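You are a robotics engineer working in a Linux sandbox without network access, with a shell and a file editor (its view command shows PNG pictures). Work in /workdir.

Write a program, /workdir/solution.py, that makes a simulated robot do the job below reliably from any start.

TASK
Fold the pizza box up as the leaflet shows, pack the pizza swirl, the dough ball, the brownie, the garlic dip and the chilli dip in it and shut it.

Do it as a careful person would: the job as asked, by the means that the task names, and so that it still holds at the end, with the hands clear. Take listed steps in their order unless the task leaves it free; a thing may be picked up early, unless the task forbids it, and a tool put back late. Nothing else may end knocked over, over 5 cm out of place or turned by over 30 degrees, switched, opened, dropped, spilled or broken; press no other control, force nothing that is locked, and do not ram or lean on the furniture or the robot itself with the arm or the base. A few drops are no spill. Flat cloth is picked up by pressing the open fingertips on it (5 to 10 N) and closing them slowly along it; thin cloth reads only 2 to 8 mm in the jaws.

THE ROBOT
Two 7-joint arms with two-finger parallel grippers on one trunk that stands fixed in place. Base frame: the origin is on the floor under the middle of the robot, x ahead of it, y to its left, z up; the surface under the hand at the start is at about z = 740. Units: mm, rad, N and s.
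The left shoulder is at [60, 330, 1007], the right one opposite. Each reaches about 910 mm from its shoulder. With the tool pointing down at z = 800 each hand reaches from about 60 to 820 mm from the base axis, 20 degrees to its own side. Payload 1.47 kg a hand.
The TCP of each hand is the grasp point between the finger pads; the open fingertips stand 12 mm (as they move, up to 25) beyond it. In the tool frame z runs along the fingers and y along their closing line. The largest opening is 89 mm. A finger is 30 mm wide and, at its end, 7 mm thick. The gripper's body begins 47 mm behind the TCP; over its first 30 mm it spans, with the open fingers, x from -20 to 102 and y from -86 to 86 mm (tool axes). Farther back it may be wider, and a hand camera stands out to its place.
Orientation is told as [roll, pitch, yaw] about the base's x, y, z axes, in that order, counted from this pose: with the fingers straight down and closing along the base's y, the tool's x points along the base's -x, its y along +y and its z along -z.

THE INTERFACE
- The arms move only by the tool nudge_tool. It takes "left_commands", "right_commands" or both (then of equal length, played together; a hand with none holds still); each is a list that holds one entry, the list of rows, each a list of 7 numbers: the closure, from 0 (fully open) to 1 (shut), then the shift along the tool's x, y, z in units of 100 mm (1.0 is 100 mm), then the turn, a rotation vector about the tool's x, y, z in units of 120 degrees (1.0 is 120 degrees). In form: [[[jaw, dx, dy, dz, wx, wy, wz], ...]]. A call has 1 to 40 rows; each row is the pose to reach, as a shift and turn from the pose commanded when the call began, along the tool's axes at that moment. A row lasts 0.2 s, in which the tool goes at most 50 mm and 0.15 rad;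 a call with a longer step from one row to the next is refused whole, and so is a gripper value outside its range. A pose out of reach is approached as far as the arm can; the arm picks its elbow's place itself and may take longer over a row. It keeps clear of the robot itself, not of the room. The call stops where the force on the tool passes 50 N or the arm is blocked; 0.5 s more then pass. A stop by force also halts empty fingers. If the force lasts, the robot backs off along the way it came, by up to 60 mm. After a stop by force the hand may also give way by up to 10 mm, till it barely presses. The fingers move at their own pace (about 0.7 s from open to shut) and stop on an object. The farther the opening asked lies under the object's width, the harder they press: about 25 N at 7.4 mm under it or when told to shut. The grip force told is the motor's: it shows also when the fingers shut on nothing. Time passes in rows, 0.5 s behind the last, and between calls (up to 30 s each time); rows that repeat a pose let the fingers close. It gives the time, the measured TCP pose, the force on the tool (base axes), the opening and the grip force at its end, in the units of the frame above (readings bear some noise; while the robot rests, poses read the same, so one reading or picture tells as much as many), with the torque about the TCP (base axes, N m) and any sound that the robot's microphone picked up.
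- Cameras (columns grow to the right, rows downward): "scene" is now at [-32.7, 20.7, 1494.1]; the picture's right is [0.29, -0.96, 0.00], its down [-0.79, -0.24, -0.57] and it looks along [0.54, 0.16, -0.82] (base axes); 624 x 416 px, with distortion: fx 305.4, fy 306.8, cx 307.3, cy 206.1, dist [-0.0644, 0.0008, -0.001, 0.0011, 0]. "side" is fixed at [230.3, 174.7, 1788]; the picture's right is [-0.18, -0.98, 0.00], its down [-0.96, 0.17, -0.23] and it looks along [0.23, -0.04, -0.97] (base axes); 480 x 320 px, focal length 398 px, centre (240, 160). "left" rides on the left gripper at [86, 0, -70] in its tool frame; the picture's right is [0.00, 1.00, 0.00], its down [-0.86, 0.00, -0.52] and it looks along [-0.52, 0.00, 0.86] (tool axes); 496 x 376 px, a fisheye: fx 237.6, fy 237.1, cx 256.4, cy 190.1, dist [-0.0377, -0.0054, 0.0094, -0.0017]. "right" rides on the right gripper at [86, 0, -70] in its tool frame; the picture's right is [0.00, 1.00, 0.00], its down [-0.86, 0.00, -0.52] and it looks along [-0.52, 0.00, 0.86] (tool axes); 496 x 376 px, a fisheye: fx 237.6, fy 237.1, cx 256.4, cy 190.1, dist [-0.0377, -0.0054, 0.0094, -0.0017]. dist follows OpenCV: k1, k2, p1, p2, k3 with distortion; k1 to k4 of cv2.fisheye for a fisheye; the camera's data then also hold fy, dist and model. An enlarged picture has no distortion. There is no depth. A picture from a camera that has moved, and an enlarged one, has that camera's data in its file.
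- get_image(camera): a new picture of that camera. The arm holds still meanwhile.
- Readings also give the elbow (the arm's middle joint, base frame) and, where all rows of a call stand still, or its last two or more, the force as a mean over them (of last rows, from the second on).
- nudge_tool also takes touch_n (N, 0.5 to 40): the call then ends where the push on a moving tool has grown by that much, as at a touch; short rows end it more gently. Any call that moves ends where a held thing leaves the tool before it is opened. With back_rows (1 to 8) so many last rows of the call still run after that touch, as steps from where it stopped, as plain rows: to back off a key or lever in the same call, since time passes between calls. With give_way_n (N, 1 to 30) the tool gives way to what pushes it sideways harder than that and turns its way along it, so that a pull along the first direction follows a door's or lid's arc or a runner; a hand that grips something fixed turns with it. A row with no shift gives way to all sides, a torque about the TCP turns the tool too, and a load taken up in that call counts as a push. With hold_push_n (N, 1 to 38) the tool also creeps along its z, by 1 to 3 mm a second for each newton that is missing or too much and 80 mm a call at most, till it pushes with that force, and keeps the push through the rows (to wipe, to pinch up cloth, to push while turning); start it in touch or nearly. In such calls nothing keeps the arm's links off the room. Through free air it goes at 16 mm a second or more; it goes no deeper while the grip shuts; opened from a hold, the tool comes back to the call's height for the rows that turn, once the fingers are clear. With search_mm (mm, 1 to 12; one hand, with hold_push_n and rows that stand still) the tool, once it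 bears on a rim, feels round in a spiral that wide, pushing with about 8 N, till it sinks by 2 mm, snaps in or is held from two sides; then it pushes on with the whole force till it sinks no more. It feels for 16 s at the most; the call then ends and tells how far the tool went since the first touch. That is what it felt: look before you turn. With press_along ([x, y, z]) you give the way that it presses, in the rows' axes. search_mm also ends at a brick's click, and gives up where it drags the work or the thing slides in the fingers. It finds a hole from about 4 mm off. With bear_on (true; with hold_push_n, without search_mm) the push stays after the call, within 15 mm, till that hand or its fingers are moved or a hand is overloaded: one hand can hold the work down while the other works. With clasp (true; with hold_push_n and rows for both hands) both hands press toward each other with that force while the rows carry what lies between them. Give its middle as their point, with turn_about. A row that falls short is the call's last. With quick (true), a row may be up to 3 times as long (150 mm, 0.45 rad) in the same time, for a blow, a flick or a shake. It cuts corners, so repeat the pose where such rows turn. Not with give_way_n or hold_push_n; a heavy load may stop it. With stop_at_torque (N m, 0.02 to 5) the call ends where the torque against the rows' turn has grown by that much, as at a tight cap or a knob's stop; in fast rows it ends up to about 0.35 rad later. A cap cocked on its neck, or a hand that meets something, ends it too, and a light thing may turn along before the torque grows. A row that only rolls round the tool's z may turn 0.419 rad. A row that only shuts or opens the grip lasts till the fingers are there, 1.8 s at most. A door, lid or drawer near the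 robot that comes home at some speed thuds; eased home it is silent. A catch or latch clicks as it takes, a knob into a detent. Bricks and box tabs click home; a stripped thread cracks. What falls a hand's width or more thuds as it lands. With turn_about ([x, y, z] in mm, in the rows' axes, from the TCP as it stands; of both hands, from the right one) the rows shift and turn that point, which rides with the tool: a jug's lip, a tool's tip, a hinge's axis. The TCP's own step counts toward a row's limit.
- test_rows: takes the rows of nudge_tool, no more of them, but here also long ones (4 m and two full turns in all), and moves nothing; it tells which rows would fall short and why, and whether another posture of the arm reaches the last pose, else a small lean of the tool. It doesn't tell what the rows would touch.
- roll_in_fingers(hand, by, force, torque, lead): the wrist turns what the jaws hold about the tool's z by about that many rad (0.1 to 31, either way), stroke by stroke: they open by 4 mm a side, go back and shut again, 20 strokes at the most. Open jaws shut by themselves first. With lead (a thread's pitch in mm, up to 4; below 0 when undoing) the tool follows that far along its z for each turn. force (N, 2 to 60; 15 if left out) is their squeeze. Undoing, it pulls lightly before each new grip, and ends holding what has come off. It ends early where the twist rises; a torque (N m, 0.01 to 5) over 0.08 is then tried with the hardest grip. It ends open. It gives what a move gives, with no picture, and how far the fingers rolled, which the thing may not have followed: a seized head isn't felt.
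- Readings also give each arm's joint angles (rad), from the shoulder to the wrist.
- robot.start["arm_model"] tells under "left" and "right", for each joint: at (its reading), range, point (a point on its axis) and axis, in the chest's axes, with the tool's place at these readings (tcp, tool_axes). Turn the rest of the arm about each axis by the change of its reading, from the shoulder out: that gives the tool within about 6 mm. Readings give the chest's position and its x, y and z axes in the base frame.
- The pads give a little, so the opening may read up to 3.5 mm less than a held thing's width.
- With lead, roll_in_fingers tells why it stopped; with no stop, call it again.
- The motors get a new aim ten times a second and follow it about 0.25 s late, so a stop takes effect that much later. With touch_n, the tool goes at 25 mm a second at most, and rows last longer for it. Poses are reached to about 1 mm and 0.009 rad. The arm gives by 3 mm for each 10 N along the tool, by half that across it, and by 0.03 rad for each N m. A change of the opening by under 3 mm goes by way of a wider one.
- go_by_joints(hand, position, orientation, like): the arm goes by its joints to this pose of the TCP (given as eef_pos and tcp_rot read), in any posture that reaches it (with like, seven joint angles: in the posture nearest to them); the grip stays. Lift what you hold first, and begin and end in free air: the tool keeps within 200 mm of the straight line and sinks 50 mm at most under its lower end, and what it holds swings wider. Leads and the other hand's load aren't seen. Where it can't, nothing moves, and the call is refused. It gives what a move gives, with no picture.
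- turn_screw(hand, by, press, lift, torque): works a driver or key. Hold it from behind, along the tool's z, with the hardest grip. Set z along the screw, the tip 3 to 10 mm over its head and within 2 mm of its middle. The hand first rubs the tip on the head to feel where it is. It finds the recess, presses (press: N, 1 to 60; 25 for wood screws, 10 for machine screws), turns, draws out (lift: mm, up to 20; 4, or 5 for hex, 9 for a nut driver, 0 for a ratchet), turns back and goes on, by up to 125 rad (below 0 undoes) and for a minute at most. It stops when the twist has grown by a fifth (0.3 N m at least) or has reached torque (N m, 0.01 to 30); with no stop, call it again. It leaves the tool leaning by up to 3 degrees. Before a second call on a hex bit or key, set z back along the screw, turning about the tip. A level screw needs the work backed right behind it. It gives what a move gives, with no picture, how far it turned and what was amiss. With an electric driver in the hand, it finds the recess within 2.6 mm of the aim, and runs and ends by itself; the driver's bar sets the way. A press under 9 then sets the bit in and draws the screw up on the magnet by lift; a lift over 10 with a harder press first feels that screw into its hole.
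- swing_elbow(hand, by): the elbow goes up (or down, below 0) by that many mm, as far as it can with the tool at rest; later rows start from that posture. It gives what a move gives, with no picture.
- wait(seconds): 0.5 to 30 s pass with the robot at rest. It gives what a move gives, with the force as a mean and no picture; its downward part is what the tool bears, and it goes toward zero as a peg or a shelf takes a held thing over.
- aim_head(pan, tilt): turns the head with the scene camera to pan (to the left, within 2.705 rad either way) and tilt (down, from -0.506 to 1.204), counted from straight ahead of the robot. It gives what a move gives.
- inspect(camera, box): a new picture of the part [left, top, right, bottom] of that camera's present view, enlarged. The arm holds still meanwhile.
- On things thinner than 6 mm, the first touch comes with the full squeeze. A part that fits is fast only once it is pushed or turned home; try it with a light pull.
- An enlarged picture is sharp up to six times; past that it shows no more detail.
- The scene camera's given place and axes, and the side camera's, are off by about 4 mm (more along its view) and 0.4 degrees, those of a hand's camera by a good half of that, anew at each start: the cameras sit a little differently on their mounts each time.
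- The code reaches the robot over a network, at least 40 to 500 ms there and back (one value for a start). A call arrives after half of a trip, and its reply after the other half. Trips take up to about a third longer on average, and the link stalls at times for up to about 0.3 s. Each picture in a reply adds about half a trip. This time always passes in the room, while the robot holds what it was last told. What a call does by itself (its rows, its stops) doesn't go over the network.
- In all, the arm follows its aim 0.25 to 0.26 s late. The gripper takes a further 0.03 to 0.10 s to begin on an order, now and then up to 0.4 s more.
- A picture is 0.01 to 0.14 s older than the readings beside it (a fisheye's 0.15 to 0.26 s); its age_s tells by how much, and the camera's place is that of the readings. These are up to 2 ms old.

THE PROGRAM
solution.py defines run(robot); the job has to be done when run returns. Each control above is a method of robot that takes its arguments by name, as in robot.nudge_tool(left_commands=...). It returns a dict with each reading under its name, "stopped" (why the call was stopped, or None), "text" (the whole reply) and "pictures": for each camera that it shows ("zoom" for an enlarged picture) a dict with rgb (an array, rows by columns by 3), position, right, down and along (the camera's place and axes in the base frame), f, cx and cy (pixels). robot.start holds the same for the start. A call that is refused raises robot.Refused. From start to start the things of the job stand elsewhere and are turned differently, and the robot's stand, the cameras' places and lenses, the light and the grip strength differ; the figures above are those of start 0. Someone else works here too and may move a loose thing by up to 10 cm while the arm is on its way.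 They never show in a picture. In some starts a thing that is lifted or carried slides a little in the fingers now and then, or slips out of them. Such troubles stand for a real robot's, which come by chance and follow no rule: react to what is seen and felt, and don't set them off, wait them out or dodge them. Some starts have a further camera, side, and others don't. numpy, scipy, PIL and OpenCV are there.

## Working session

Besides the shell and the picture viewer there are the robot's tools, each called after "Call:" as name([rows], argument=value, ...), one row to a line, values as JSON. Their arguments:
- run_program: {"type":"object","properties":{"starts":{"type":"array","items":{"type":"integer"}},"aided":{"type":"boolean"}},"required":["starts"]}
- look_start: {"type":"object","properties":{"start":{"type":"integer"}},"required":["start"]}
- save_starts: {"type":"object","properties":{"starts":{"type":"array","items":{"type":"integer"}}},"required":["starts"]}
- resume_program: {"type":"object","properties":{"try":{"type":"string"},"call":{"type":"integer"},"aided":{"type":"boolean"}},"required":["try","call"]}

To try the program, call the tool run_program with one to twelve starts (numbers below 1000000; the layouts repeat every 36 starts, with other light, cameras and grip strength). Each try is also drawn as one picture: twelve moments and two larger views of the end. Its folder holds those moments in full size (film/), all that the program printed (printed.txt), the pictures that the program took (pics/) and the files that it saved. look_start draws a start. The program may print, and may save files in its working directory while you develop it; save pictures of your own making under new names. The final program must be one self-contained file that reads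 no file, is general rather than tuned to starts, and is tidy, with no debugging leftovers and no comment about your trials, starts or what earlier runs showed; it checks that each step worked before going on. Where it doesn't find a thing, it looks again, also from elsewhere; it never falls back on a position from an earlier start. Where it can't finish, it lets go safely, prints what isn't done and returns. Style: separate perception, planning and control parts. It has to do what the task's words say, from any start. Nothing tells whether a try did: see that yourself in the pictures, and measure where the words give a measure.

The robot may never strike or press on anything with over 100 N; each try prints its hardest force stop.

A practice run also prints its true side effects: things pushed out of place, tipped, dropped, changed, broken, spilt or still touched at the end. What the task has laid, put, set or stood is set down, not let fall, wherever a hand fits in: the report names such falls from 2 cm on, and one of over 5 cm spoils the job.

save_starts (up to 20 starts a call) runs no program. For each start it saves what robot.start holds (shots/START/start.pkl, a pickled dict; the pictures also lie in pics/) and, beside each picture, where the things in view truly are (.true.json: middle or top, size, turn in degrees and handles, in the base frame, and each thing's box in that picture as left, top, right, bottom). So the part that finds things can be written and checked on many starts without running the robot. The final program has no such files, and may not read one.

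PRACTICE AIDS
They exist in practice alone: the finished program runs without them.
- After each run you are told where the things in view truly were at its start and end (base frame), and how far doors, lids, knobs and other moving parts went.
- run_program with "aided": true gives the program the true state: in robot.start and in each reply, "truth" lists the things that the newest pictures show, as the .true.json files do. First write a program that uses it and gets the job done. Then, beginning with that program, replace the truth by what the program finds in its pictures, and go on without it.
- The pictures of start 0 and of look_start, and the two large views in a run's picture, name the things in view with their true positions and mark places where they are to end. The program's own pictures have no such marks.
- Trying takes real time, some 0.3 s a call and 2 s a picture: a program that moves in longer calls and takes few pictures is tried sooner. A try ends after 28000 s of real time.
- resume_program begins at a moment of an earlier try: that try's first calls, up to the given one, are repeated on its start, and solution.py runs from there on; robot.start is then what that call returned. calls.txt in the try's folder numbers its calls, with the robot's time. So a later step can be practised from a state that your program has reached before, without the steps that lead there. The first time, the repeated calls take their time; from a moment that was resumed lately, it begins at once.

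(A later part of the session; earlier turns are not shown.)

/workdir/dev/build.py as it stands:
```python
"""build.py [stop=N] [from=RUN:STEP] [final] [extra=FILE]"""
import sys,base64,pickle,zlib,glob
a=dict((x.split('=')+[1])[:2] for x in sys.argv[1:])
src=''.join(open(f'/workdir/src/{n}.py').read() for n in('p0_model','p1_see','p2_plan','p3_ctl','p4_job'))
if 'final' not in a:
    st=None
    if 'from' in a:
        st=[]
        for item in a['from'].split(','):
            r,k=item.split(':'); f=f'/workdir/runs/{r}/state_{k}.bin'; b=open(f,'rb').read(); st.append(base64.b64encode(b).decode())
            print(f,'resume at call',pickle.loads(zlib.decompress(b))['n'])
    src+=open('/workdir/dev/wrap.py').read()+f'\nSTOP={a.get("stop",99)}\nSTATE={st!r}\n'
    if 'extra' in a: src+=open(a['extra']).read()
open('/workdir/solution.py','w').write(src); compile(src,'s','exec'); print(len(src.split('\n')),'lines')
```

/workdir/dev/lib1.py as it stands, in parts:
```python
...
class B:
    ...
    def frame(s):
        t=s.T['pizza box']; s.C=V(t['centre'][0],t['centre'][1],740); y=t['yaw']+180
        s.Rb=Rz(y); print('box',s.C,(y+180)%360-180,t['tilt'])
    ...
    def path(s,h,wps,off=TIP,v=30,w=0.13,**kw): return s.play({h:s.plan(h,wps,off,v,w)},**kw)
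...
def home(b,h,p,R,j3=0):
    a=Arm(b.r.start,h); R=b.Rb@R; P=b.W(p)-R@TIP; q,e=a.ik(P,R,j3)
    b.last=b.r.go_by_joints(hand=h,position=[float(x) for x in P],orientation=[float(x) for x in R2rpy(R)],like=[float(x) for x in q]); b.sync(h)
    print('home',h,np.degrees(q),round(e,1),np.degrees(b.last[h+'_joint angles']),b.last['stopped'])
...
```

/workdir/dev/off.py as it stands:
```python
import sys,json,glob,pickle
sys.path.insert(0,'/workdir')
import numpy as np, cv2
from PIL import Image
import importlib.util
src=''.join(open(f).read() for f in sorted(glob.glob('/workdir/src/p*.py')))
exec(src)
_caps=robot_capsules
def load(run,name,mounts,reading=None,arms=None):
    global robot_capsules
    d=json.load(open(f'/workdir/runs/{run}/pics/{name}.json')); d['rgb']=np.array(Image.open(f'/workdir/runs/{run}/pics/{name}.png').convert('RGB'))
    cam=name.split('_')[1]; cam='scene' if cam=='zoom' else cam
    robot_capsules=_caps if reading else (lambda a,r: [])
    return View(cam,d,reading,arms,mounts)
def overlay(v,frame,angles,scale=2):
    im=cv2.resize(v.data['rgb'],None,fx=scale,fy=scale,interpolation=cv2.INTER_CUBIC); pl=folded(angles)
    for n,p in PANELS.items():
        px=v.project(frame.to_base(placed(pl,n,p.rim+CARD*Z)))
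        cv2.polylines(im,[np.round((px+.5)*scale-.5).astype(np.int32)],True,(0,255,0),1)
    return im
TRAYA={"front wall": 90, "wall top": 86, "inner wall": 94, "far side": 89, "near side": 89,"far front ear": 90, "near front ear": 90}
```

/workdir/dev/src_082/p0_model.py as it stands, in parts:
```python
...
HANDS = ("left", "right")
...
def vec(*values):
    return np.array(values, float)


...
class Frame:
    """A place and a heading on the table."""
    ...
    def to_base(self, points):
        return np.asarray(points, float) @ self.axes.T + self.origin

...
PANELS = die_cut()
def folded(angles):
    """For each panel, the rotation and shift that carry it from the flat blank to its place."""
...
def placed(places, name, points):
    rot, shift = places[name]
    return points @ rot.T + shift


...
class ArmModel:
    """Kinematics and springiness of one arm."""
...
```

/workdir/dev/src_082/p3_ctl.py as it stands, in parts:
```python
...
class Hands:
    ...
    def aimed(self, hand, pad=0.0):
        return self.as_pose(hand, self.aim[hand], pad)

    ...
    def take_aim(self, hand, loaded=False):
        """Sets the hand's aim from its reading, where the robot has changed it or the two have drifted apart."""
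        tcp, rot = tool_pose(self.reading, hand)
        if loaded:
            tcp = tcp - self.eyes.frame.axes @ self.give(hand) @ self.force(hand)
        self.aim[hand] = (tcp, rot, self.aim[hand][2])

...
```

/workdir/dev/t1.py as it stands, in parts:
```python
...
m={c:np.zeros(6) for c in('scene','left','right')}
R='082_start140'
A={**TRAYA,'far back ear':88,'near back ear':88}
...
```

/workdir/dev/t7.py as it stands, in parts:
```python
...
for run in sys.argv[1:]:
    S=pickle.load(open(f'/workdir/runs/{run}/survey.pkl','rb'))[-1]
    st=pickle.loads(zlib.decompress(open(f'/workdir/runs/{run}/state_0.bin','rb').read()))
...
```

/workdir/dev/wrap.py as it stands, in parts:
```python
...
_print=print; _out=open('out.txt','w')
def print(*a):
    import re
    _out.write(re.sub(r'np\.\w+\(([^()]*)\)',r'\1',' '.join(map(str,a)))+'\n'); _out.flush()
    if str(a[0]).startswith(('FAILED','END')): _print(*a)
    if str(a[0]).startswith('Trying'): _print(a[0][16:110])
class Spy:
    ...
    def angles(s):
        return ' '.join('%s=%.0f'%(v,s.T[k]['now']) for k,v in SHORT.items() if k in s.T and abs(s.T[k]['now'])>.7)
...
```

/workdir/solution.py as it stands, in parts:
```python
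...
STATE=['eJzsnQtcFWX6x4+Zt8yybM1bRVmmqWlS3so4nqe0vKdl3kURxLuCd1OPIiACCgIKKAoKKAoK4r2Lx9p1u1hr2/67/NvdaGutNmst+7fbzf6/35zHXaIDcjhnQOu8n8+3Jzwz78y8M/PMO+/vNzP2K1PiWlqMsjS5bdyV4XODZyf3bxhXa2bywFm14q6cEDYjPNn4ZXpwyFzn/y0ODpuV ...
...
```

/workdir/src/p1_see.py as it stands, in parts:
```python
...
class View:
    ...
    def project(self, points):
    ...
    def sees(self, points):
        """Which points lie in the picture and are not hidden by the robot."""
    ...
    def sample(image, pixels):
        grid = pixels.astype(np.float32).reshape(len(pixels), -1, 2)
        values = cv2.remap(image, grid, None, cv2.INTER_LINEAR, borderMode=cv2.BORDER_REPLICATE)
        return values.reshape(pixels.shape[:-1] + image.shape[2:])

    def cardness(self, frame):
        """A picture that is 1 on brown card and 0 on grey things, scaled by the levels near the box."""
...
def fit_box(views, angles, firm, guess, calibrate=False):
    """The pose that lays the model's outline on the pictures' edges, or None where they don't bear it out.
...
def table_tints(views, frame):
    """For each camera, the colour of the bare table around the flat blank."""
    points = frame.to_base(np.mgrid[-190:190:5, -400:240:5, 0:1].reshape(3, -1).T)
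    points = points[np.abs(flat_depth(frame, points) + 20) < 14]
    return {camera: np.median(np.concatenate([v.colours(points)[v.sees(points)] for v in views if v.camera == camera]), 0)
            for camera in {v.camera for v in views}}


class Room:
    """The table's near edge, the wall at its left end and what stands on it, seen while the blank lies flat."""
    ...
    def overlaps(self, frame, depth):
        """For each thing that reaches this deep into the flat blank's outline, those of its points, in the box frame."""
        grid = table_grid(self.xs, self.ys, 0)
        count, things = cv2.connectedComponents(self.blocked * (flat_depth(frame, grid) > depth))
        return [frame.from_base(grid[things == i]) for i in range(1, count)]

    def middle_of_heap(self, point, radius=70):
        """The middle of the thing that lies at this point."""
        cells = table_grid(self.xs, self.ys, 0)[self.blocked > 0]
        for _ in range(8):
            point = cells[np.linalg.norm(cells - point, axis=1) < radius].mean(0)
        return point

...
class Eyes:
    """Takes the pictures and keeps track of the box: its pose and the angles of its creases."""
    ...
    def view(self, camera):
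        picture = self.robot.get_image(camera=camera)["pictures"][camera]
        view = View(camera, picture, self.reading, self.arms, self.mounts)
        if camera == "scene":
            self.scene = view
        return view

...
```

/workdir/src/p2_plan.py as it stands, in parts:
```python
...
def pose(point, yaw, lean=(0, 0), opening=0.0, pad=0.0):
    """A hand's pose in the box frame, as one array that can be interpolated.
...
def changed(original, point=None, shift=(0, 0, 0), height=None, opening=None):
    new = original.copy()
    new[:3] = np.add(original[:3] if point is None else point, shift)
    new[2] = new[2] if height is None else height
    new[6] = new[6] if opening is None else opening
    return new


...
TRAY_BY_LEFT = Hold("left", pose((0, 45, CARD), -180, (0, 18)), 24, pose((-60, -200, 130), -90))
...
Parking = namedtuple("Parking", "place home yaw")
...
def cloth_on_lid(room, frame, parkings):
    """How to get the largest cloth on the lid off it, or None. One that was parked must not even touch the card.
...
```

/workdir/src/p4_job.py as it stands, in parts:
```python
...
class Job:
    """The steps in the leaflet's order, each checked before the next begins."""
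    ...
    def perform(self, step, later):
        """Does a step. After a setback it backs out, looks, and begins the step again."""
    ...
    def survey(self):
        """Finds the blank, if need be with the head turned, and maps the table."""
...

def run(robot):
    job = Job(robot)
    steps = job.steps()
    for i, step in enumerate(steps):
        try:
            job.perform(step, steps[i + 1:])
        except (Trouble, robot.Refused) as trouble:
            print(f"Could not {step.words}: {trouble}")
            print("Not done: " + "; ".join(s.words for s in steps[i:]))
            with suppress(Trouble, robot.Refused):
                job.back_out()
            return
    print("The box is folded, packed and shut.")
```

View /workdir/v.png

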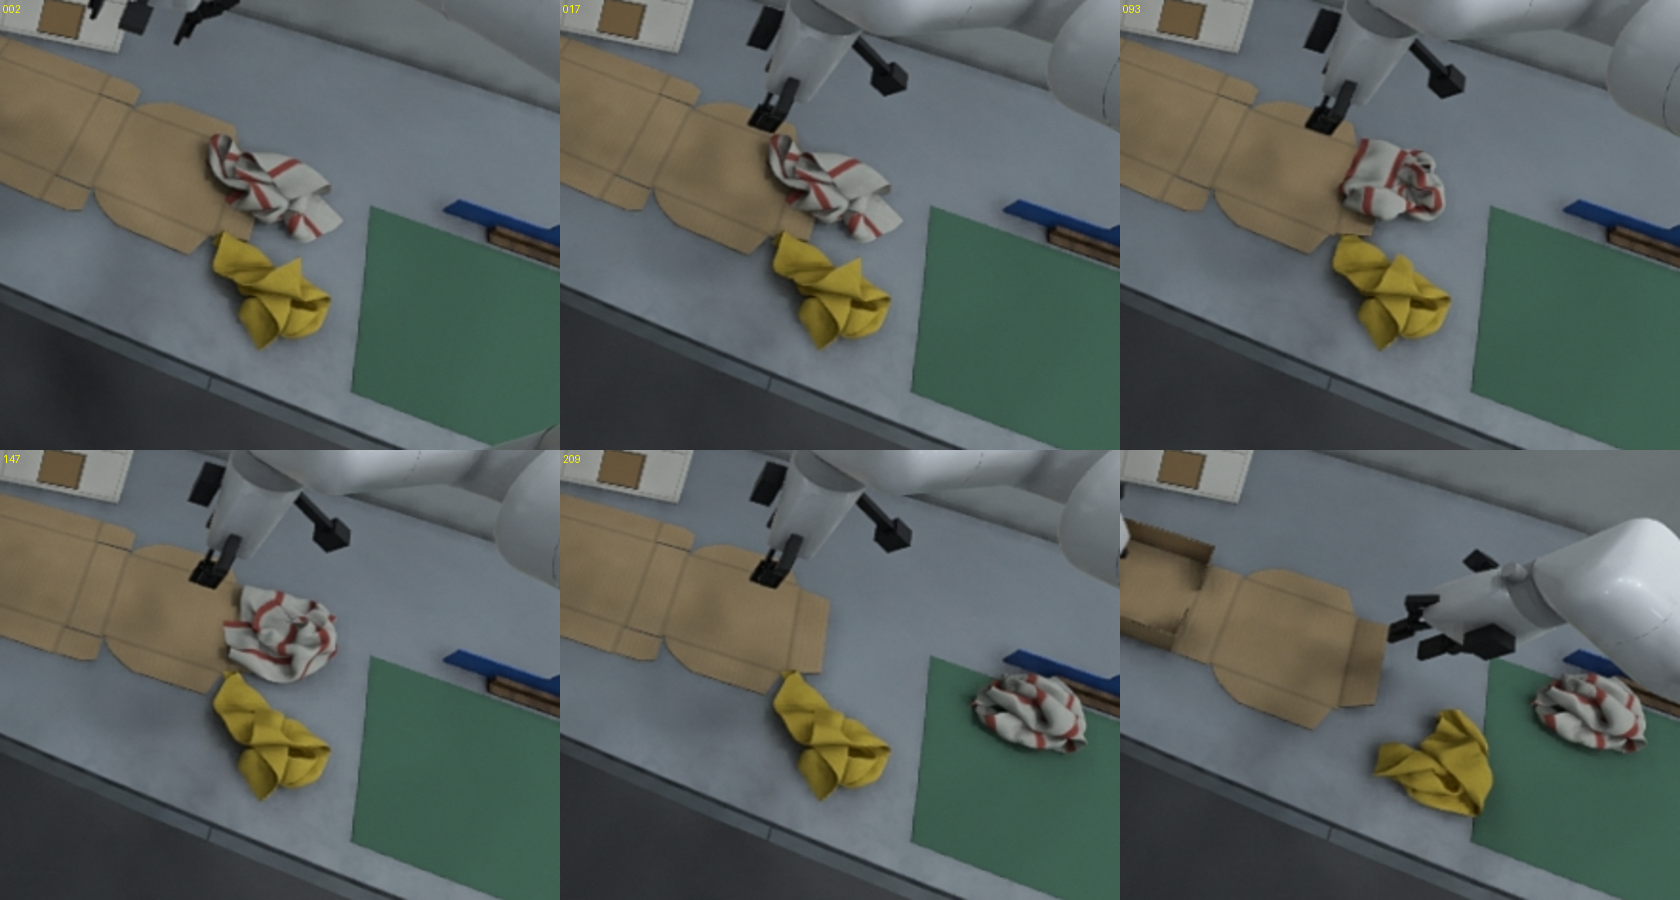

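```bash
cd /workdir && cat > dev/t2.py <<'E'
exec(open('/workdir/dev/off.py').read())
import hashlib,zlib,os
def pa(views, frame, angles, name, candidates, parts):
    pictures = [v.cardness(frame) for v in views]; bare = []
    for angle in candidates:
        places = folded({**angles, name: angle})
        points = frame.to_base(np.concatenate([placed(places, n, PANELS[n].face) for n in parts]))
        bare.append(np.any([(v.sample(c, v.project(points)) < 0.3) & v.sees(points) for v, c in zip(views, pictures)], 0).mean())
    a=candidates[np.array(bare) < min(bare) + 0.02]; return int(a.min()),int(a.max())
for d in sorted(glob.glob('/workdir/runs/074_*'))[::2]+['/workdir/runs/080_start19','/workdir/runs/080_start32']:
    run=os.path.basename(d); L=pickle.load(open(d+'/looks.pkl','rb'))
    st=pickle.loads(zlib.decompress(open(d+'/state_1.bin','rb').read())); arms={}
    for h in HANDS: arms[h]=ArmModel.__new__(ArmModel); arms[h].__dict__=st['arms'][h]
    B=[l for l in L if 0<l['angles'].get('back wall',0)<40]
    if not B: continue
    def views(l):
        fs=[f for f in glob.glob(d+'/pics/*.png') if l['n']-5<=int(os.path.basename(f).split('_')[0])<=l['n']+70]
        H={hashlib.md5(np.array(Image.open(f).convert('RGB')).tobytes()).hexdigest():os.path.basename(f)[:-4] for f in fs}
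        return [load(run,H[h],l['mounts'],l['reading'],arms) for c,h in l['views']]
    o=[]
    for l,name,hi in ((B[0],'back wall',130),(B[-1],'back wall',80),(L[-1],'lid',100)):
        try: v=views(l)
        except KeyError: o.append('?'); continue
        base=['back wall','lid'] if name=='back wall' else ['lid']
        o.append([pa(v,Frame(*l['frame']),l['angles'],name,np.arange(0,hi+1,2),p) for p in (base+['flap'],base)])
    print(run,o,flush=True)
E
time python dev/t2.py
```

```text
074_start101 ['?', '?', '?']
074_start103 ['?', '?', '?']
074_start106 ['?', '?', '?']
074_start92 ['?', '?', '?']
074_start94 ['?', '?', '?']
074_start96 ['?', '?', '?']
080_start19 [[(20, 20), (20, 22)], [(20, 20), (20, 26)], [(90, 100), (90, 100)]]
080_start32 [[(4, 6), (0, 6)], [(4, 6), (0, 6)], [(0, 0), (0, 0)]]
real	0m4.845s
user	0m4.921s
sys	0m0.050s
```

```bash
cd /workdir && ls runs/074_start92/pics | wc -l; for r in runs/07[3-9]_* runs/080_*; do n=$(ls $r/pics 2>/dev/null | wc -l); [ $n -gt 150 ] && echo -n "$r:$n "; done; echo; df -h /workdir | tail -1; sed -i "s#^for d in sorted(glob.glob('/workdir/runs/074_\*'))\[::2\]+.*#for d in ['/workdir/runs/080_start21','/workdir/runs/080_start27']:#" dev/t2.py; python dev/t2.py
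```

```text
0
runs/080_start13:190 runs/080_start19:314 runs/080_start21:344 runs/080_start27:300 runs/080_start32:328 runs/080_start49:166 runs/080_start68:266 
/dev/vda        252G  4.2G   78G   6% /
080_start21 [[(20, 20), (20, 24)], [(22, 22), (22, 26)], [(90, 100), (90, 100)]]
080_start27 [[(20, 20), (20, 20)], [(54, 80), (54, 80)], [(46, 100), (48, 100)]]ls: cannot access 'runs/074_start92/pics': No such file or directory
```

```bash
cd /workdir && cat > dev/t3.py <<'E'
exec(open('/workdir/dev/off.py').read())
import os
R='082_start140'; m={c:np.zeros(6) for c in('scene','left','right')}
def rng(a,b): return [load(R,os.path.basename(f)[:-4],m) for f in sorted(glob.glob(f'/workdir/runs/{R}/pics/*.png')) if a<=int(os.path.basename(f).split('_')[0])<=b]
P=[]
for a,b in ((2,18),(196,210)):
    v=rng(a,b); f=fit_box(v,{},list(PANELS),Frame(482,163,-3),calibrate=True); print(f.x,f.y,f.yaw)
    t=table_tints(v,f); room=Room(v,f,t); c=cloth_on_lid(room,f,P); print([len(o) for o in room.overlaps(f,3)],c)
    if c: P.append(c.parking)
open('/workdir/dev/x_rest.py','w').write('\nMOUNTS=%r\nPARK=%r\n'%({k:x.tolist() for k,x in m.items()},[(p.place.tolist(),p.home.tolist(),float(p.yaw)) for p in P])+'''
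def run(robot):
    st=pickle.loads(zlib.decompress(base64.b64decode(STATE[0])))
    class A(ArmModel):
        def __init__(s,start,hand): s.__dict__.update(st['arms'][hand])
    globals()['ArmModel']=A
    spy=Spy(robot,453); job=Job(spy); spy.job=job; H,E=job.hands,job.eyes
    E.__dict__.update(st['eyes']); E.mounts={k:np.array(v) for k,v in MOUNTS.items()}; E.frame=Frame(426,157,1)
    E.room=Room.__new__(Room); E.room.__dict__=st['room']; E.view('scene')
    job.parked=[Parking(np.array(a),np.array(b),c) for a,b,c in PARK]; job.locked=True; job.lifted={'flap'}; job.holding=TRAY_BY_LEFT; H.pressing={'left':24*Z}; H.take_aim('left',loaded=True)
    _ar=Eyes.angle_range
    def ar(s,v,n,*a,**k):
        r=_ar(s,v,n,*a,**k); _print(n,r,spy.angles()); return r
    Eyes.angle_range=ar
    _move=H.move
    def move(*a,**k):
        r=_move(*a,**k)
        if traceback.extract_stack()[-2].name=='fold_back': E.view('right'); _print('  ',spy.angles(),spy.T['lid flap']['pivot'])
        return r
    H.move=move
    H.move(right=[pose((0,-365,90),-180),pose((0,-365,30),-180)]); H.move(step=5,rest=4,right=[pose((0,-365,4),-180)]); H.move(right=[pose((0,-365,90),-180)])
    steps=job.steps()
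    for i in TODO:
        print('== %d'%i); spy.log.write('== %d\\n'%i)
        job.perform(steps[i]._replace(needs=None),[])
    H.move(right=[changed(H.aimed('right'),height=250)]); E.view('right'); E.view('scene')
    _print({k:v['centre'] for k,v in spy.T.items() if 'cloth' in k or 'towel' in k})
TODO=(11,12,13,14,20,21)
''')
E
python dev/t3.py; head -3 dev/x_rest.py | cut -c1-900; grep survey runs/081_start32/out.txt | head -1; python dev/build.py from=080_start32:11 extra=dev/x_rest.py
```

```text
480.76203291960144 162.86609120599263 -2.866448884195691
[19, 477] Cloth(pinch=array([  45.        , -317.94469215,    0.        , -270.        ,
          0.        ,    0.        ,   78.        ,    0.        ]), hold=array([  45.        , -260.94469215,    3.        , -180.        ,
          0.        ,   42.        ,    0.        ,    0.        ]), parking=Parking(place=array([ 491.95173328, -453.52000721,  740.        ]), home=array([ 504.10711824, -210.75582821,  740.        ]), yaw=np.float64(-2.866448884195691)))
472.2401041108816 160.3899960445486 3.6457274122130023
[12] Cloth(pinch=array([-134., -348.,    0., -270.,    0.,    0.,   78.,    0.]), hold=None, parking=Parking(place=array([ 368.5633796 , -319.78798723,  740.        ]), home=array([ 362.5397109 , -225.24858696,  740.        ]), yaw=np.float64(3.6457274122130023)))

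MOUNTS={'scene': [2.3352402981865827, 10.434998947509493, 7.848824615401477, -0.32715356372281196, 0.07040251825017346, 0.06347384140418603], 'left': [0.751028614347255, 0.15116938518915132, 5.375426575374862, -0.043468954617287885, 0.2193962744519477, -0.05519787443651268], 'right': [0.8142600529811457, -0.5842880354468771, 2.1954491906715767, -0.14547698893643257, 0.05063559524860805, -0.20418404310120888]}
PARK=[([491.95173327766076, -453.520007214833, 740.0], [504.1071182390992, -210.75582820900667, 740.0], -2.866448884195691), ([368.5633796031867, -319.78798722612396, 740.0], [362.53971089880275, -225.24858695893025, 740.0], 3.6457274122130023)]
   survey True [482.4 163.3  -3. ] (704.0, 192.0, [15, 462]) {}
/workdir/runs/080_start32/state_11.bin resume at call 367
2037 lines
```

Call:
resume_program(try="082_start140", call=453, aided=true)

```text
start 140: the program ran to its end; ended at 1051 s after 134 calls; force stops 0; side effects: red towel was pushed out of place; picture: runs/086_start140/film.png
truly, at the start (base frame, mm): pizza box middle [482.0, 163.0, 741.0], turned 177.0 degrees; pizza swirl middle [474.0, 575.0, 761.0], turned -85.0 degrees; pizza box inside top [482.0, 161.0, 743.0], turned 177.0 degrees; dough ball middle [379.0, 567.0, 764.0], turned -45.0 degrees; brownie middle [285.0, 559.0, 760.0], turned -77.0 degrees; garlic dip middle [434.0, 493.0, 762.0], turned 95.0 degrees; chilli dip middle [338.0, 486.0, 762.0], turned 115.0 degrees; pizza box back wall middle [476.0, 40.0, 742.0], turned to 0.1 degrees (shut 90.0, open 0.0); pizza box right back ear middle [358.0, 46.0, 742.0], turned to 0.0 degrees (shut 90.0, open 0.0); pizza box lid middle [469.0, -78.0, 743.0], turned to 0.7 degrees (shut 90.0, open 0.0);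 pizza box left back ear middle [593.0, 34.0, 741.0], turned to 0.0 degrees (shut 90.0, open 0.0); pizza box right lid wing middle [361.0, -76.0, 743.0], turned to -0.0 degrees (shut 90.0, open 0.0); pizza box right side middle [364.0, 169.0, 741.0], turned to 0.0 degrees (shut 90.0, open 0.0); white serving board middle [383.0, 527.0, 745.0], turned 95.0 degrees; pizza box left lid wing middle [577.0, -87.0, 743.0], turned to -0.0 degrees (shut 90.0, open 0.0); pizza box left side middle [600.0, 157.0, 741.0], turned to 0.0 degrees (shut 90.0, open 0.0)
truly, at the end (base frame, mm): pizza box middle [424.0, 155.0, 741.0], turned -178.0 degrees; pizza swirl middle [474.0, 575.0, 761.0], turned -85.0 degrees; pizza box inside top [424.0, 153.0, 743.0], turned -178.0 degrees; dough ball middle [379.0, 567.0, 764.0], turned -45.0 degrees; brownie middle [285.0, 559.0, 760.0], turned -77.0 degrees; garlic dip middle [434.0, 493.0, 762.0], turned 95.0 degrees; chilli dip middle [338.0, 486.0, 762.0], turned 115.0 degrees; pizza box wall top middle [421.0, 249.0, 794.0], turned to 92.1 degrees (shut 90.0, open 0.0); pizza box front wall middle [421.0, 252.0, 768.0], turned to 89.5 degrees (shut 90.0, open 0.0); pizza box inner wall middle [421.0, 245.0, 768.0], turned to 87.3 degrees (shut 90.0, open 0.0); pizza box lid flap middle [421.0, 240.0, 766.0], turned to 85.4 degrees (shut 90.0, open 0.0); pizza box lid middle [425.0, 148.0, 791.0], turned to 94.2 degrees (shut 90.0, open 0.0); pizza box right side middle [333.0, 152.0, 768.0], turned to 90.1 degrees (shut 90.0, open 0.0); pizza box right lid wing middle [338.0, 148.0, 770.0], turned to 92.1 degrees (shut 90.0, open 0.0); white serving board middle [383.0, 527.0, 745.0], turned 95.0 degrees; pizza box left lid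 wing middle [509.0, 154.0, 770.0], turned to 95.5 degrees (shut 90.0, open 0.0)
truly, parts that move: pizza box back wall turns from 90 (shut) to 0 (open) degrees: 0.1 at the start, 0.1 to 90.5 on the way, 87.7 at the end; pizza box right back ear turns from 90 (shut) to 0 (open) degrees: 0 at the start, 0 to 90 on the way, 89.5 at the end; pizza box lid turns from 90 (shut) to 0 (open) degrees: 0.7 at the start, -0.9 to 94.2 on the way, 94.2 at the end; pizza box left back ear turns from 90 (shut) to 0 (open) degrees: 0 at the start, 0 to 90 on the way, 89.5 at the end; pizza box right lid wing turns from 90 (shut) to 0 (open) degrees: -0 at the start, -0 to 163.8 on the way, 92.1 at the end; pizza box right side turns from 90 (shut) to 0 (open) degrees: 0 at the start, 0 to 90.2 on the way, 90.1 at the end; pizza box left lid wing turns from 90 (shut) to 0 (open) degrees: -0 at the start, -0 to 164.5 on the way, 95.5 at the end; pizza box left side turns from 90 (shut) to 0 (open) degrees: 0 at the start, 0 to 90.2 on the way, 90.1 at the end
   Fs=90 Ns=90 Ffe=90 Nfe=90 Fbe=87 Nbe=90 f1=90 f2=93 f3=86 k3=16 [433.0, -175.0, 741.0]
   Fs=90 Ns=90 Ffe=90 Nfe=90 Fbe=87 Nbe=90 f1=90 f2=93 f3=86 k2=5 k3=30 [433.0, -173.0, 779.0]
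   Fs=90 Ns=90 Ffe=90 Nfe=90 Fbe=87 Nbe=90 f1=90 f2=93 f3=86 k1=90 k2=23 k3=24 [426.0, 143.0, 967.0]
   Fs=90 Ns=90 Ffe=90 Nfe=90 Fbe=87 Nbe=90 f1=90 f2=94 f3=86 k1=90 k2=23 k3=21 [432.0, -142.0, 862.0]
back wall (np.int64(32), np.int64(34)) Fs=90 Ns=90 Ffe=90 Nfe=90 Fbe=87 Nbe=90 f1=90 f2=94 f3=86 k1=90 k2=23 k3=21
far wing (np.int64(96), np.int64(130)) Fs=90 Ns=90 Ffe=90 Nfe=90 Fbe=86 Nbe=89 f1=90 f2=94 f3=86 k1=25 k2=2 k3=21 Fw=96
flap (np.int64(48), np.int64(130)) Fs=90 Ns=90 Ffe=90 Nfe=90 Fbe=86 Nbe=89 f1=90 f2=94 f3=86 k1=25 k2=2 k3=52 Fw=96
near wing (np.int64(80), np.int64(130)) Fs=90 Ns=90 Ffe=90 Nfe=90 Fbe=86 Nbe=89 f1=90 f2=94 f3=86 k1=25 k2=2 k3=52 Fw=96 Nw=96
back wall (np.int64(18), np.int64(22)) Fs=90 Ns=90 Ffe=90 Nfe=90 Fbe=86 Nbe=89 f1=90 f2=93 f3=86 k1=25 k2=4 k3=52 Fw=96 Nw=93
lid (np.int64(98), np.int64(100)) Fs=90 Ns=90 Ffe=90 Nfe=90 Fbe=90 Nbe=90 f1=90 f2=92 f3=87 k1=88 k2=94 k3=85 Fw=96 Nw=92
{'yellow cloth': [329.0, -240.0, 754.0], 'red-striped towel': [496.0, -295.0, 759.0]}
```

```bash
cd /workdir && cat > dev/t4.py <<'E'
exec(open('/workdir/dev/off.py').read())
import os,re
for d in sorted(glob.glob('/workdir/runs/08[01]_*')):
    if not os.path.exists(d+'/survey.pkl'): continue
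    S=pickle.load(open(d+'/survey.pkl','rb')); T=[eval(l[l.index('{'):]) for l in open(d+'/out.txt') if 'survey' in l and '{' in l]
    L=pickle.load(open(d+'/looks.pkl','rb')); first={}
    for l in L:
        for k,v in l['truth'].items():
            if 'cloth' in k or 'towel' in k: first.setdefault(k[:3],(l['n'],v['centre'][:2],v.get('size')))
    print(d[-12:],first)
    for s,t in zip(S,T):
        room=Room.__new__(Room); room.__dict__=s['room']; f=Frame(*s['frame'])
        print('    ',[(len(o),room.middle_of_heap(f.to_base(o.mean(0)))[:2].round()) for o in room.overlaps(f,3) if len(o)>5 and o[:,1].min()<-300],{k[:3]:(v[:2],room.middle_of_heap(vec(*v[:2],740))[:2].round()) for k,v in t.items()})
E
python dev/t4.py 2>&1 | sed 's/array//g'
```

```text
/080_start13 {'yel': (23, [319.0, -353.0], None), 'red': (23, [490.0, -320.0], None)}
     [(262, ([ 335., -351.])), (26, ([ 497., -324.]))] {}
/080_start19 {'red': (21, [590.0, -270.0], None), 'yel': (21, [418.0, -304.0], None)}
     [(18, ([ 611., -258.]))] {}
     [] {'red': ([591, -340], ([ 593., -344.])), 'yel': ([418, -304], ([ 417., -303.]))}
/080_start21 {'red': (22, [540.0, -220.0], None), 'yel': (65, [368.0, -254.0], None)}
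     [(164, ([ 555., -217.]))] {}
     [] {'red': ([601, -308], ([ 601., -308.])), 'yel': ([368, -254], ([ 371., -252.]))}
/080_start27 {'red': (21, [590.0, -220.0], None), 'yel': (64, [418.0, -254.0], None)}
     [(124, ([ 604., -218.]))] {}
     [] {'red': ([639, -276], ([ 641., -276.])), 'yel': ([418, -254], ([ 421., -253.]))}
/080_start32 {'red': (21, [490.0, -220.0], None), 'yel': (21, [318.0, -254.0], None)}
     [(15, ([ 330., -229.])), (461, ([ 503., -220.]))] {}
     [(382, ([ 514., -217.]))] {'red': ([508, -220], ([ 517., -221.])), 'yel': ([318, -254], ([ 327., -252.]))}
     [(7, ([ 332., -230.]))] {'red': ([481, -465], ([ 481., -465.])), 'yel': ([318, -254], ([ 320., -251.]))}
     [] {'red': ([481, -465], ([ 481., -465.])), 'yel': ([308, -333], ([ 314., -348.]))}
/080_start49 {'yel': (25, [319.0, -353.0], None), 'red': (25, [490.0, -320.0], None)}
     [(272, ([ 335., -349.])), (21, ([ 499., -323.]))] {}
/080_start68 {'red': (23, [490.0, -220.0], None), 'yel': (23, [318.0, -254.0], None)}
     [(25, ([ 335., -232.])), (465, ([ 504., -218.]))] {}
     [(787, ([ 490., -200.]))] {'red': ([490, -213], ([ 491., -210.])), 'yel': ([318, -254], ([ 325., -251.]))}
     [] {'red': ([450, -504], ([ 450., -504.])), 'yel': ([318, -254], ([ 319., -252.]))}
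/081_start13 {'yel': (23, [319.0, -353.0], None), 'red': (23, [490.0, -320.0], None)}
     [(257, ([ 335., -351.])), (26, ([ 497., -324.]))] {}
     [(9, ([ 324., -379.])), (22, ([ 498., -327.]))] {'yel': ([329, -384], ([ 325., -379.])), 'red': ([491, -321], ([ 497., -333.]))}
     [(6, ([ 324., -383.]))] {'yel': ([329, -384], ([ 325., -383.])), 'red': ([456, -456], ([ 461., -480.]))}
     [] {'yel': ([322, -472], ([ 320., -486.])), 'red': ([456, -456], ([ 466., -478.]))}
/081_start27 {'red': (21, [590.0, -220.0], None)}
     [(128, ([ 604., -217.]))] {}
     [] {'red': ([636, -285], ([ 613., -224.])), 'yel': ([418, -254], ([ 421., -252.]))}
/081_start32 {'red': (21, [490.0, -220.0], None), 'yel': (21, [318.0, -254.0], None)}
     [(15, ([ 330., -229.])), (462, ([ 502., -220.]))] {}
     [(354, ([ 519., -218.]))] {'red': ([500, -216], ([ 516., -222.])), 'yel': ([318, -254], ([ 319., -251.]))}
     [] {'red': ([466, -481], ([ 466., -481.])), 'yel': ([318, -254], ([ 320., -252.]))}
/081_start49 {'yel': (25, [319.0, -353.0], None), 'red': (25, [490.0, -320.0], None)}
     [(262, ([ 335., -350.])), (12, ([ 500., -326.]))] {}
     [(19, ([ 322., -371.]))] {'yel': ([311, -376], ([ 319., -370.])), 'red': ([491, -320], ([ 499., -341.]))}
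     [] {'yel': ([292, -488], ([ 292., -500.])), 'red': ([491, -320], ([ 498., -343.]))}
/081_start68 {'red': (23, [490.0, -220.0], None), 'yel': (23, [318.0, -254.0], None)}
     [(25, ([ 335., -232.])), (465, ([ 504., -218.]))] {}
     [(382, ([ 502., -233.]))] {'red': ([502, -243], ([ 507., -236.])), 'yel': ([318, -254], ([ 319., -252.]))}
     [] {'red': ([491, -481], ([ 491., -481.])), 'yel': ([318, -254], ([ 319., -252.]))}
```

```bash
cd /workdir; wc -l src/*.py; cat dev/build.py; cat dev/ed.py; grep -n "Parking\|parking\|\.home\|middle_of_heap\|map_table\|class Room" src/*.py dev/wrap.py dev/x_rest.py
```

```text
  235 src/p0_model.py
  436 src/p1_see.py
  423 src/p2_plan.py
  345 src/p3_ctl.py
  468 src/p4_job.py
 1907 total
"""build.py [stop=N] [from=RUN:STEP] [final] [extra=FILE]"""
import sys,base64,pickle,zlib,glob
a=dict((x.split('=')+[1])[:2] for x in sys.argv[1:])
src=''.join(open(f'/workdir/src/{n}.py').read() for n in('p0_model','p1_see','p2_plan','p3_ctl','p4_job'))
if 'final' not in a:
    st=None
    if 'from' in a:
        st=[]
        for item in a['from'].split(','):
            r,k=item.split(':'); f=f'/workdir/runs/{r}/state_{k}.bin'; b=open(f,'rb').read(); st.append(base64.b64encode(b).decode())
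            print(f,'resume at call',pickle.loads(zlib.decompress(b))['n'])
    src+=open('/workdir/dev/wrap.py').read()+f'\nSTOP={a.get("stop",99)}\nSTATE={st!r}\n'
    if 'extra' in a: src+=open(a['extra']).read()
open('/workdir/solution.py','w').write(src); compile(src,'s','exec'); print(len(src.split('\n')),'lines')
def sub(f,old,new):
    p=f'/workdir/src/{f}.py' if '/' not in f else '/workdir/'+f; s=open(p).read(); assert s.count(old)==1,(s.count(old),old); open(p,'w').write(s.replace(old,new))
def between(f,a,b,new):
    p=f'/workdir/src/{f}.py' if '/' not in f else '/workdir/'+f; s=open(p).read(); assert s.count(a)==1,(s.count(a),a); i=s.index(a); j=s.index(b,i+1) if b else len(s); open(p,'w').write(s[:i]+new+s[j:])
src/p1_see.py:229:class Room:
src/p1_see.py:292:    def middle_of_heap(self, point, radius=70):
src/p2_plan.py:382:Parking = namedtuple("Parking", "place home yaw")
src/p2_plan.py:383:Cloth = namedtuple("Cloth", "pinch hold parking")
src/p2_plan.py:386:def cloth_on_lid(room, frame, parkings):
src/p2_plan.py:392:    def parking_of(points):
src/p2_plan.py:393:        return next((p for p in parkings if abs(frame.from_base(p.home)[0] - points[:, 0].mean()) < 65), None)
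src/p2_plan.py:395:    overlaps = room.overlaps(frame, 3) + [o for o in room.overlaps(frame, -9) if parking_of(o)]
src/p2_plan.py:403:    middle, reach = frame.from_base(room.middle_of_heap(frame.to_base(overlap.mean(0)))), overlap[:, 1].max()
src/p2_plan.py:404:    parking = parking_of(overlap) or Parking(frame.to_base(spot - (reach - spot[1] + CLOTH_SLACK) * Y),
src/p2_plan.py:409:    return Cloth(pinch_at(spot), hold, parking)
src/p4_job.py:21:        self.parkings, self.parked, self.sightings, self.packed = [], [], {}, []
src/p4_job.py:91:        self.map_table(*views)
src/p4_job.py:93:    def map_table(self, *earlier_views):
src/p4_job.py:165:                self.map_table()
src/p4_job.py:166:            cloth = cloth_on_lid(eyes.room, eyes.frame, self.parkings)
src/p4_job.py:169:            self.parkings.append(cloth.parking)
src/p4_job.py:171:            self.parked = [p for p in self.parked if p is not cloth.parking] + [cloth.parking]
src/p4_job.py:177:        self.hands.draw_cloth(cloth.pinch, self.eyes.frame.from_base(cloth.parking.place))
src/p4_job.py:183:        place, home = map(self.eyes.frame.from_base, cloth.parking[:2])
dev/wrap.py:68:           hands=plain(h,('robot','arms','eyes','reading')),holding=next((k for k,v in globals().items() if v is job.holding and isinstance(v,Hold)),None),sightings={k:tuple(v) for k,v in job.sightings.items()},parkings=[tuple(p) for p in job.parked],job=plain(job,('robot','arms','eyes','hands','sightings','holding','parkings','parked')),reading={k:v for k,v in h.reading.items() if k not in('pictures',)})
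dev/wrap.py:80:        first=st['step']; job.eyes.__dict__.update(st['eyes']); job.eyes.frame=Frame(*st['frame']); job.hands.__dict__.update(st['hands']); job.__dict__.update(st['job']); job.holding=globals().get(st['holding']); job.parkings=[Parking(*p) for p in st.get('parkings',[])]; job.parked=list(job.parkings); job.sightings={k:Sighting(*v) for k,v in st['sightings'].items()}
dev/x_rest.py:13:    job.parked=[Parking(np.array(a),np.array(b),c) for a,b,c in PARK]; job.locked=True; job.lifted={'flap'}; job.holding=TRAY_BY_LEFT; H.pressing={'left':24*Z}; H.take_aim('left',loaded=True)
```

```bash
cd /workdir; sed -n '/^class Room/,/^class [A-Z]/p' src/p1_see.py | head -330
```

```text
class Room:
    """The table's near edge, the wall at its left end and what stands on it, seen while the blank lies flat."""

    CELL = 4.0

    def __init__(self, views, frame, tints):
        self.xs, self.ys = np.arange(80, 1000, self.CELL), np.arange(-600, 800, self.CELL)
        grid = table_grid(self.xs, self.ys, 0)
        depth = flat_depth(frame, grid)
        seen = [cv2.erode(v.sees(grid).astype(np.uint8), np.ones((3, 3))) > 0 for v in views]
        colours = [blur(v.colours(grid) - tints[v.camera], 0.8) for v in views]
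        self.edge, self.slope = self.find_edge(seen, colours, depth, frame)
        self.wall = self.find_wall(views)
        plain, odd = np.zeros(depth.shape), np.zeros(depth.shape)
        for visible, colour in zip(seen, colours):
            table = np.hypot(colour[..., 0], colour[..., 1]) < 0.045
            card = np.hypot(colour[..., 0] - 0.52, colour[..., 1] - 0.2) < 0.12
            between = (np.abs(colour[..., 1] - 0.385 * colour[..., 0]) < 0.03) & (colour[..., 0] < 0.6)
            usual = np.where(np.abs(depth) < 9, between, np.where(depth > 0, card, table))
            plain += visible & usual
            odd += visible & ~usual
        blocked = ((odd > 1.5 * plain) & (self.inland(grid) > 12)).astype(np.uint8)
        blocked = cv2.morphologyEx(blocked, cv2.MORPH_OPEN, np.ones((4, 4)))
        self.blocked = cv2.morphologyEx(blocked, cv2.MORPH_CLOSE, np.ones((7, 7)))
        self.distance = self.CELL * (cv2.distanceTransform(1 - self.blocked, cv2.DIST_L2, 5)
                                     - cv2.distanceTransform(self.blocked, cv2.DIST_L2, 5))

    def find_edge(self, seen, colours, depth, frame):
        """The farthest long line short of the blank's middle at which the picture turns from dark to light."""
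        usable = [visible & (depth < -8) for visible in seen]
        rise = sum(ok * np.clip(np.gradient(c[..., 2], axis=0), 0, 0.08) for ok, c in zip(usable, colours))
        rise = (rise / np.maximum(sum(usable), 1)).astype(np.float32)
        slopes, starts = np.linspace(-0.2, 0.2, 41), np.arange(100, frame.x - 20, 2.0)
        rows = (starts[:, None, None] + slopes[:, None] * self.ys - self.xs[0]) / self.CELL
        score = View.sample(rise, np.stack(np.broadcast_arrays(np.arange(len(self.ys)), rows), -1)).sum(-1)
        slope = np.argmax(score.max(0))
        line = score[:, slope]
        peaks = (line > 0.5 * line.max()) & (line >= np.roll(line, 1)) & (line >= np.roll(line, -1))
        return starts[peaks][-1], slopes[slope]

    def find_wall(self, views):
        """The y of the wall's foot: the farthest dark line that the left hand sees; far off if there is none."""
        ys = np.arange(400, 900, 2.0)
        grid = table_grid(self.edge + np.arange(30, 500, 8.0), ys, 0)
        dips = []
        for view in (v for v in views if v.camera == "left"):
            hidden = ~view.sees(grid)
            light = np.ma.median(np.ma.array(view.colours(grid)[..., 2], mask=hidden | (hidden.mean(0) > 0.7)), axis=0)
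            dips.append(np.minimum(light[:-36], light[36:]) - light[18:-18])
        dip = np.ma.mean(np.ma.stack(dips), axis=0).filled(0)
        peaks = (dip > max(0.1, 0.6 * dip.max())) & (dip == maximum_filter1d(dip, 25))
        return ys[18:-18][peaks][-1] + 4 if peaks.any() else ys[-1]

    def inland(self, points):
        """How far points lie beyond the table's near edge."""
        return points[..., 0] - self.edge - self.slope * points[..., 1]

    def overlaps(self, frame, depth):
        """For each thing that reaches this deep into the flat blank's outline, those of its points, in the box frame."""
        grid = table_grid(self.xs, self.ys, 0)
        count, things = cv2.connectedComponents(self.blocked * (flat_depth(frame, grid) > depth))
        return [frame.from_base(grid[things == i]) for i in range(1, count)]

    def middle_of_heap(self, point, radius=70):
        """The middle of the thing that lies at this point."""
        cells = table_grid(self.xs, self.ys, 0)[self.blocked > 0]
        for _ in range(8):
            point = cells[np.linalg.norm(cells - point, axis=1) < radius].mean(0)
        return point

    def clearance(self, points):
        """How far points lie from the nearest thing on the table."""
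        i = np.clip(np.round((points[..., 0] - self.xs[0]) / self.CELL).astype(int), 0, len(self.xs) - 1)
        j = np.clip(np.round((points[..., 1] - self.ys[0]) / self.CELL).astype(int), 0, len(self.ys) - 1)
        return self.distance[i, j]


Sighting = namedtuple("Sighting", "point yaw score")


def food_likeness(name, colour, cell):
    """How much each pixel looks like the top of this food, or like the rim of this dip."""
    if name in ("pizza swirl", "dough ball"):
        colour = blur(colour, 2 / cell)
    warm, red, light = np.moveaxis(colour, -1, 0)
    redder_than_card = red - 0.385 * warm
    if name == "pizza swirl":
        return ramp(warm, 0.62, 0.85) * ramp(red, 0.28, 0.36)
    if name == "dough ball":
        return ramp(warm, 0.54, 0.66) * ramp(redder_than_card, 0.025, -0.005) * ramp(red, 0.17, 0.21)
    if name == "brownie":
        dark, on_card = ramp(light - blur(light, 40 / cell), -0.15, -0.4), ramp(blur(warm, 40 / cell), 0.3, 0.4)
        return ramp(redder_than_card, 0.03, 0.07) * np.maximum(dark, on_card * ramp(redder_than_card, 0.4, 0.3))
    return ramp(-red, 0.02, 0.14) if name == "garlic dip" else ramp(redder_than_card, 0.06, 0.2)


def food_pattern(name, yaw, cell):
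    """A filter that adds up what belongs to the food and takes off what lies beside it."""
    food = FOODS[name]
    x, y = cell * np.mgrid[-int(44 / cell):int(44 / cell) + 1, -int(44 / cell):int(44 / cell) + 1]
    beyond = np.hypot(x, y) - food.length / 2
    if name == "brownie":
        beyond = np.maximum(abs(x * cos(yaw) + y * sin(yaw)) - food.length / 2,
                            abs(y * cos(yaw) - x * sin(yaw)) - food.width / 2)
    own = ramp(beyond, 0, -2) * (ramp(beyond, -7, -5) if "dip" in name else 1)
    beside = ramp(beyond, -1, 1) * (beyond < 8) + ((beyond < -9) if "dip" in name else 0)
    return (own / own.sum() - beside / beside.sum()).astype(np.float32)


def find_food(views, tints, name, around, radius, ground=BOARD):
    """The best sighting of a food within `radius` of a base-frame point, or None."""
    cell, food = 1.0 if radius < 100 else 2.0, FOODS[name]
    xs, ys = (c + np.arange(-radius - 45, radius + 46, cell) for c in around[:2])
    grid = table_grid(xs, ys, ground + food.height * (1 if "dip" in name else 0.55))
    likeness, weight = 0, 1e-6
    for view in views:
        sharpness = view.sees(grid) * view.pixels_per_mm(grid) ** 2
        likeness = likeness + sharpness * food_likeness(name, view.colours(grid) - tints[view.camera], cell)
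        weight = weight + sharpness
    likeness = (likeness / weight).astype(np.float32)
    best = None
    for yaw in (range(0, 180, 3 if radius < 100 else 15) if name == "brownie" else [0]):
        score = cv2.filter2D(likeness, -1, food_pattern(name, yaw, cell), borderType=cv2.BORDER_CONSTANT)
        score[np.hypot(grid[..., 0] - around[0], grid[..., 1] - around[1]) > radius] = 0
        i, j = np.unravel_index(np.argmax(score), score.shape)
        if score[i, j] > (best.score if best else 0.42):
            best = Sighting(grid[i, j], yaw, score[i, j])
    return best


class Eyes:
```

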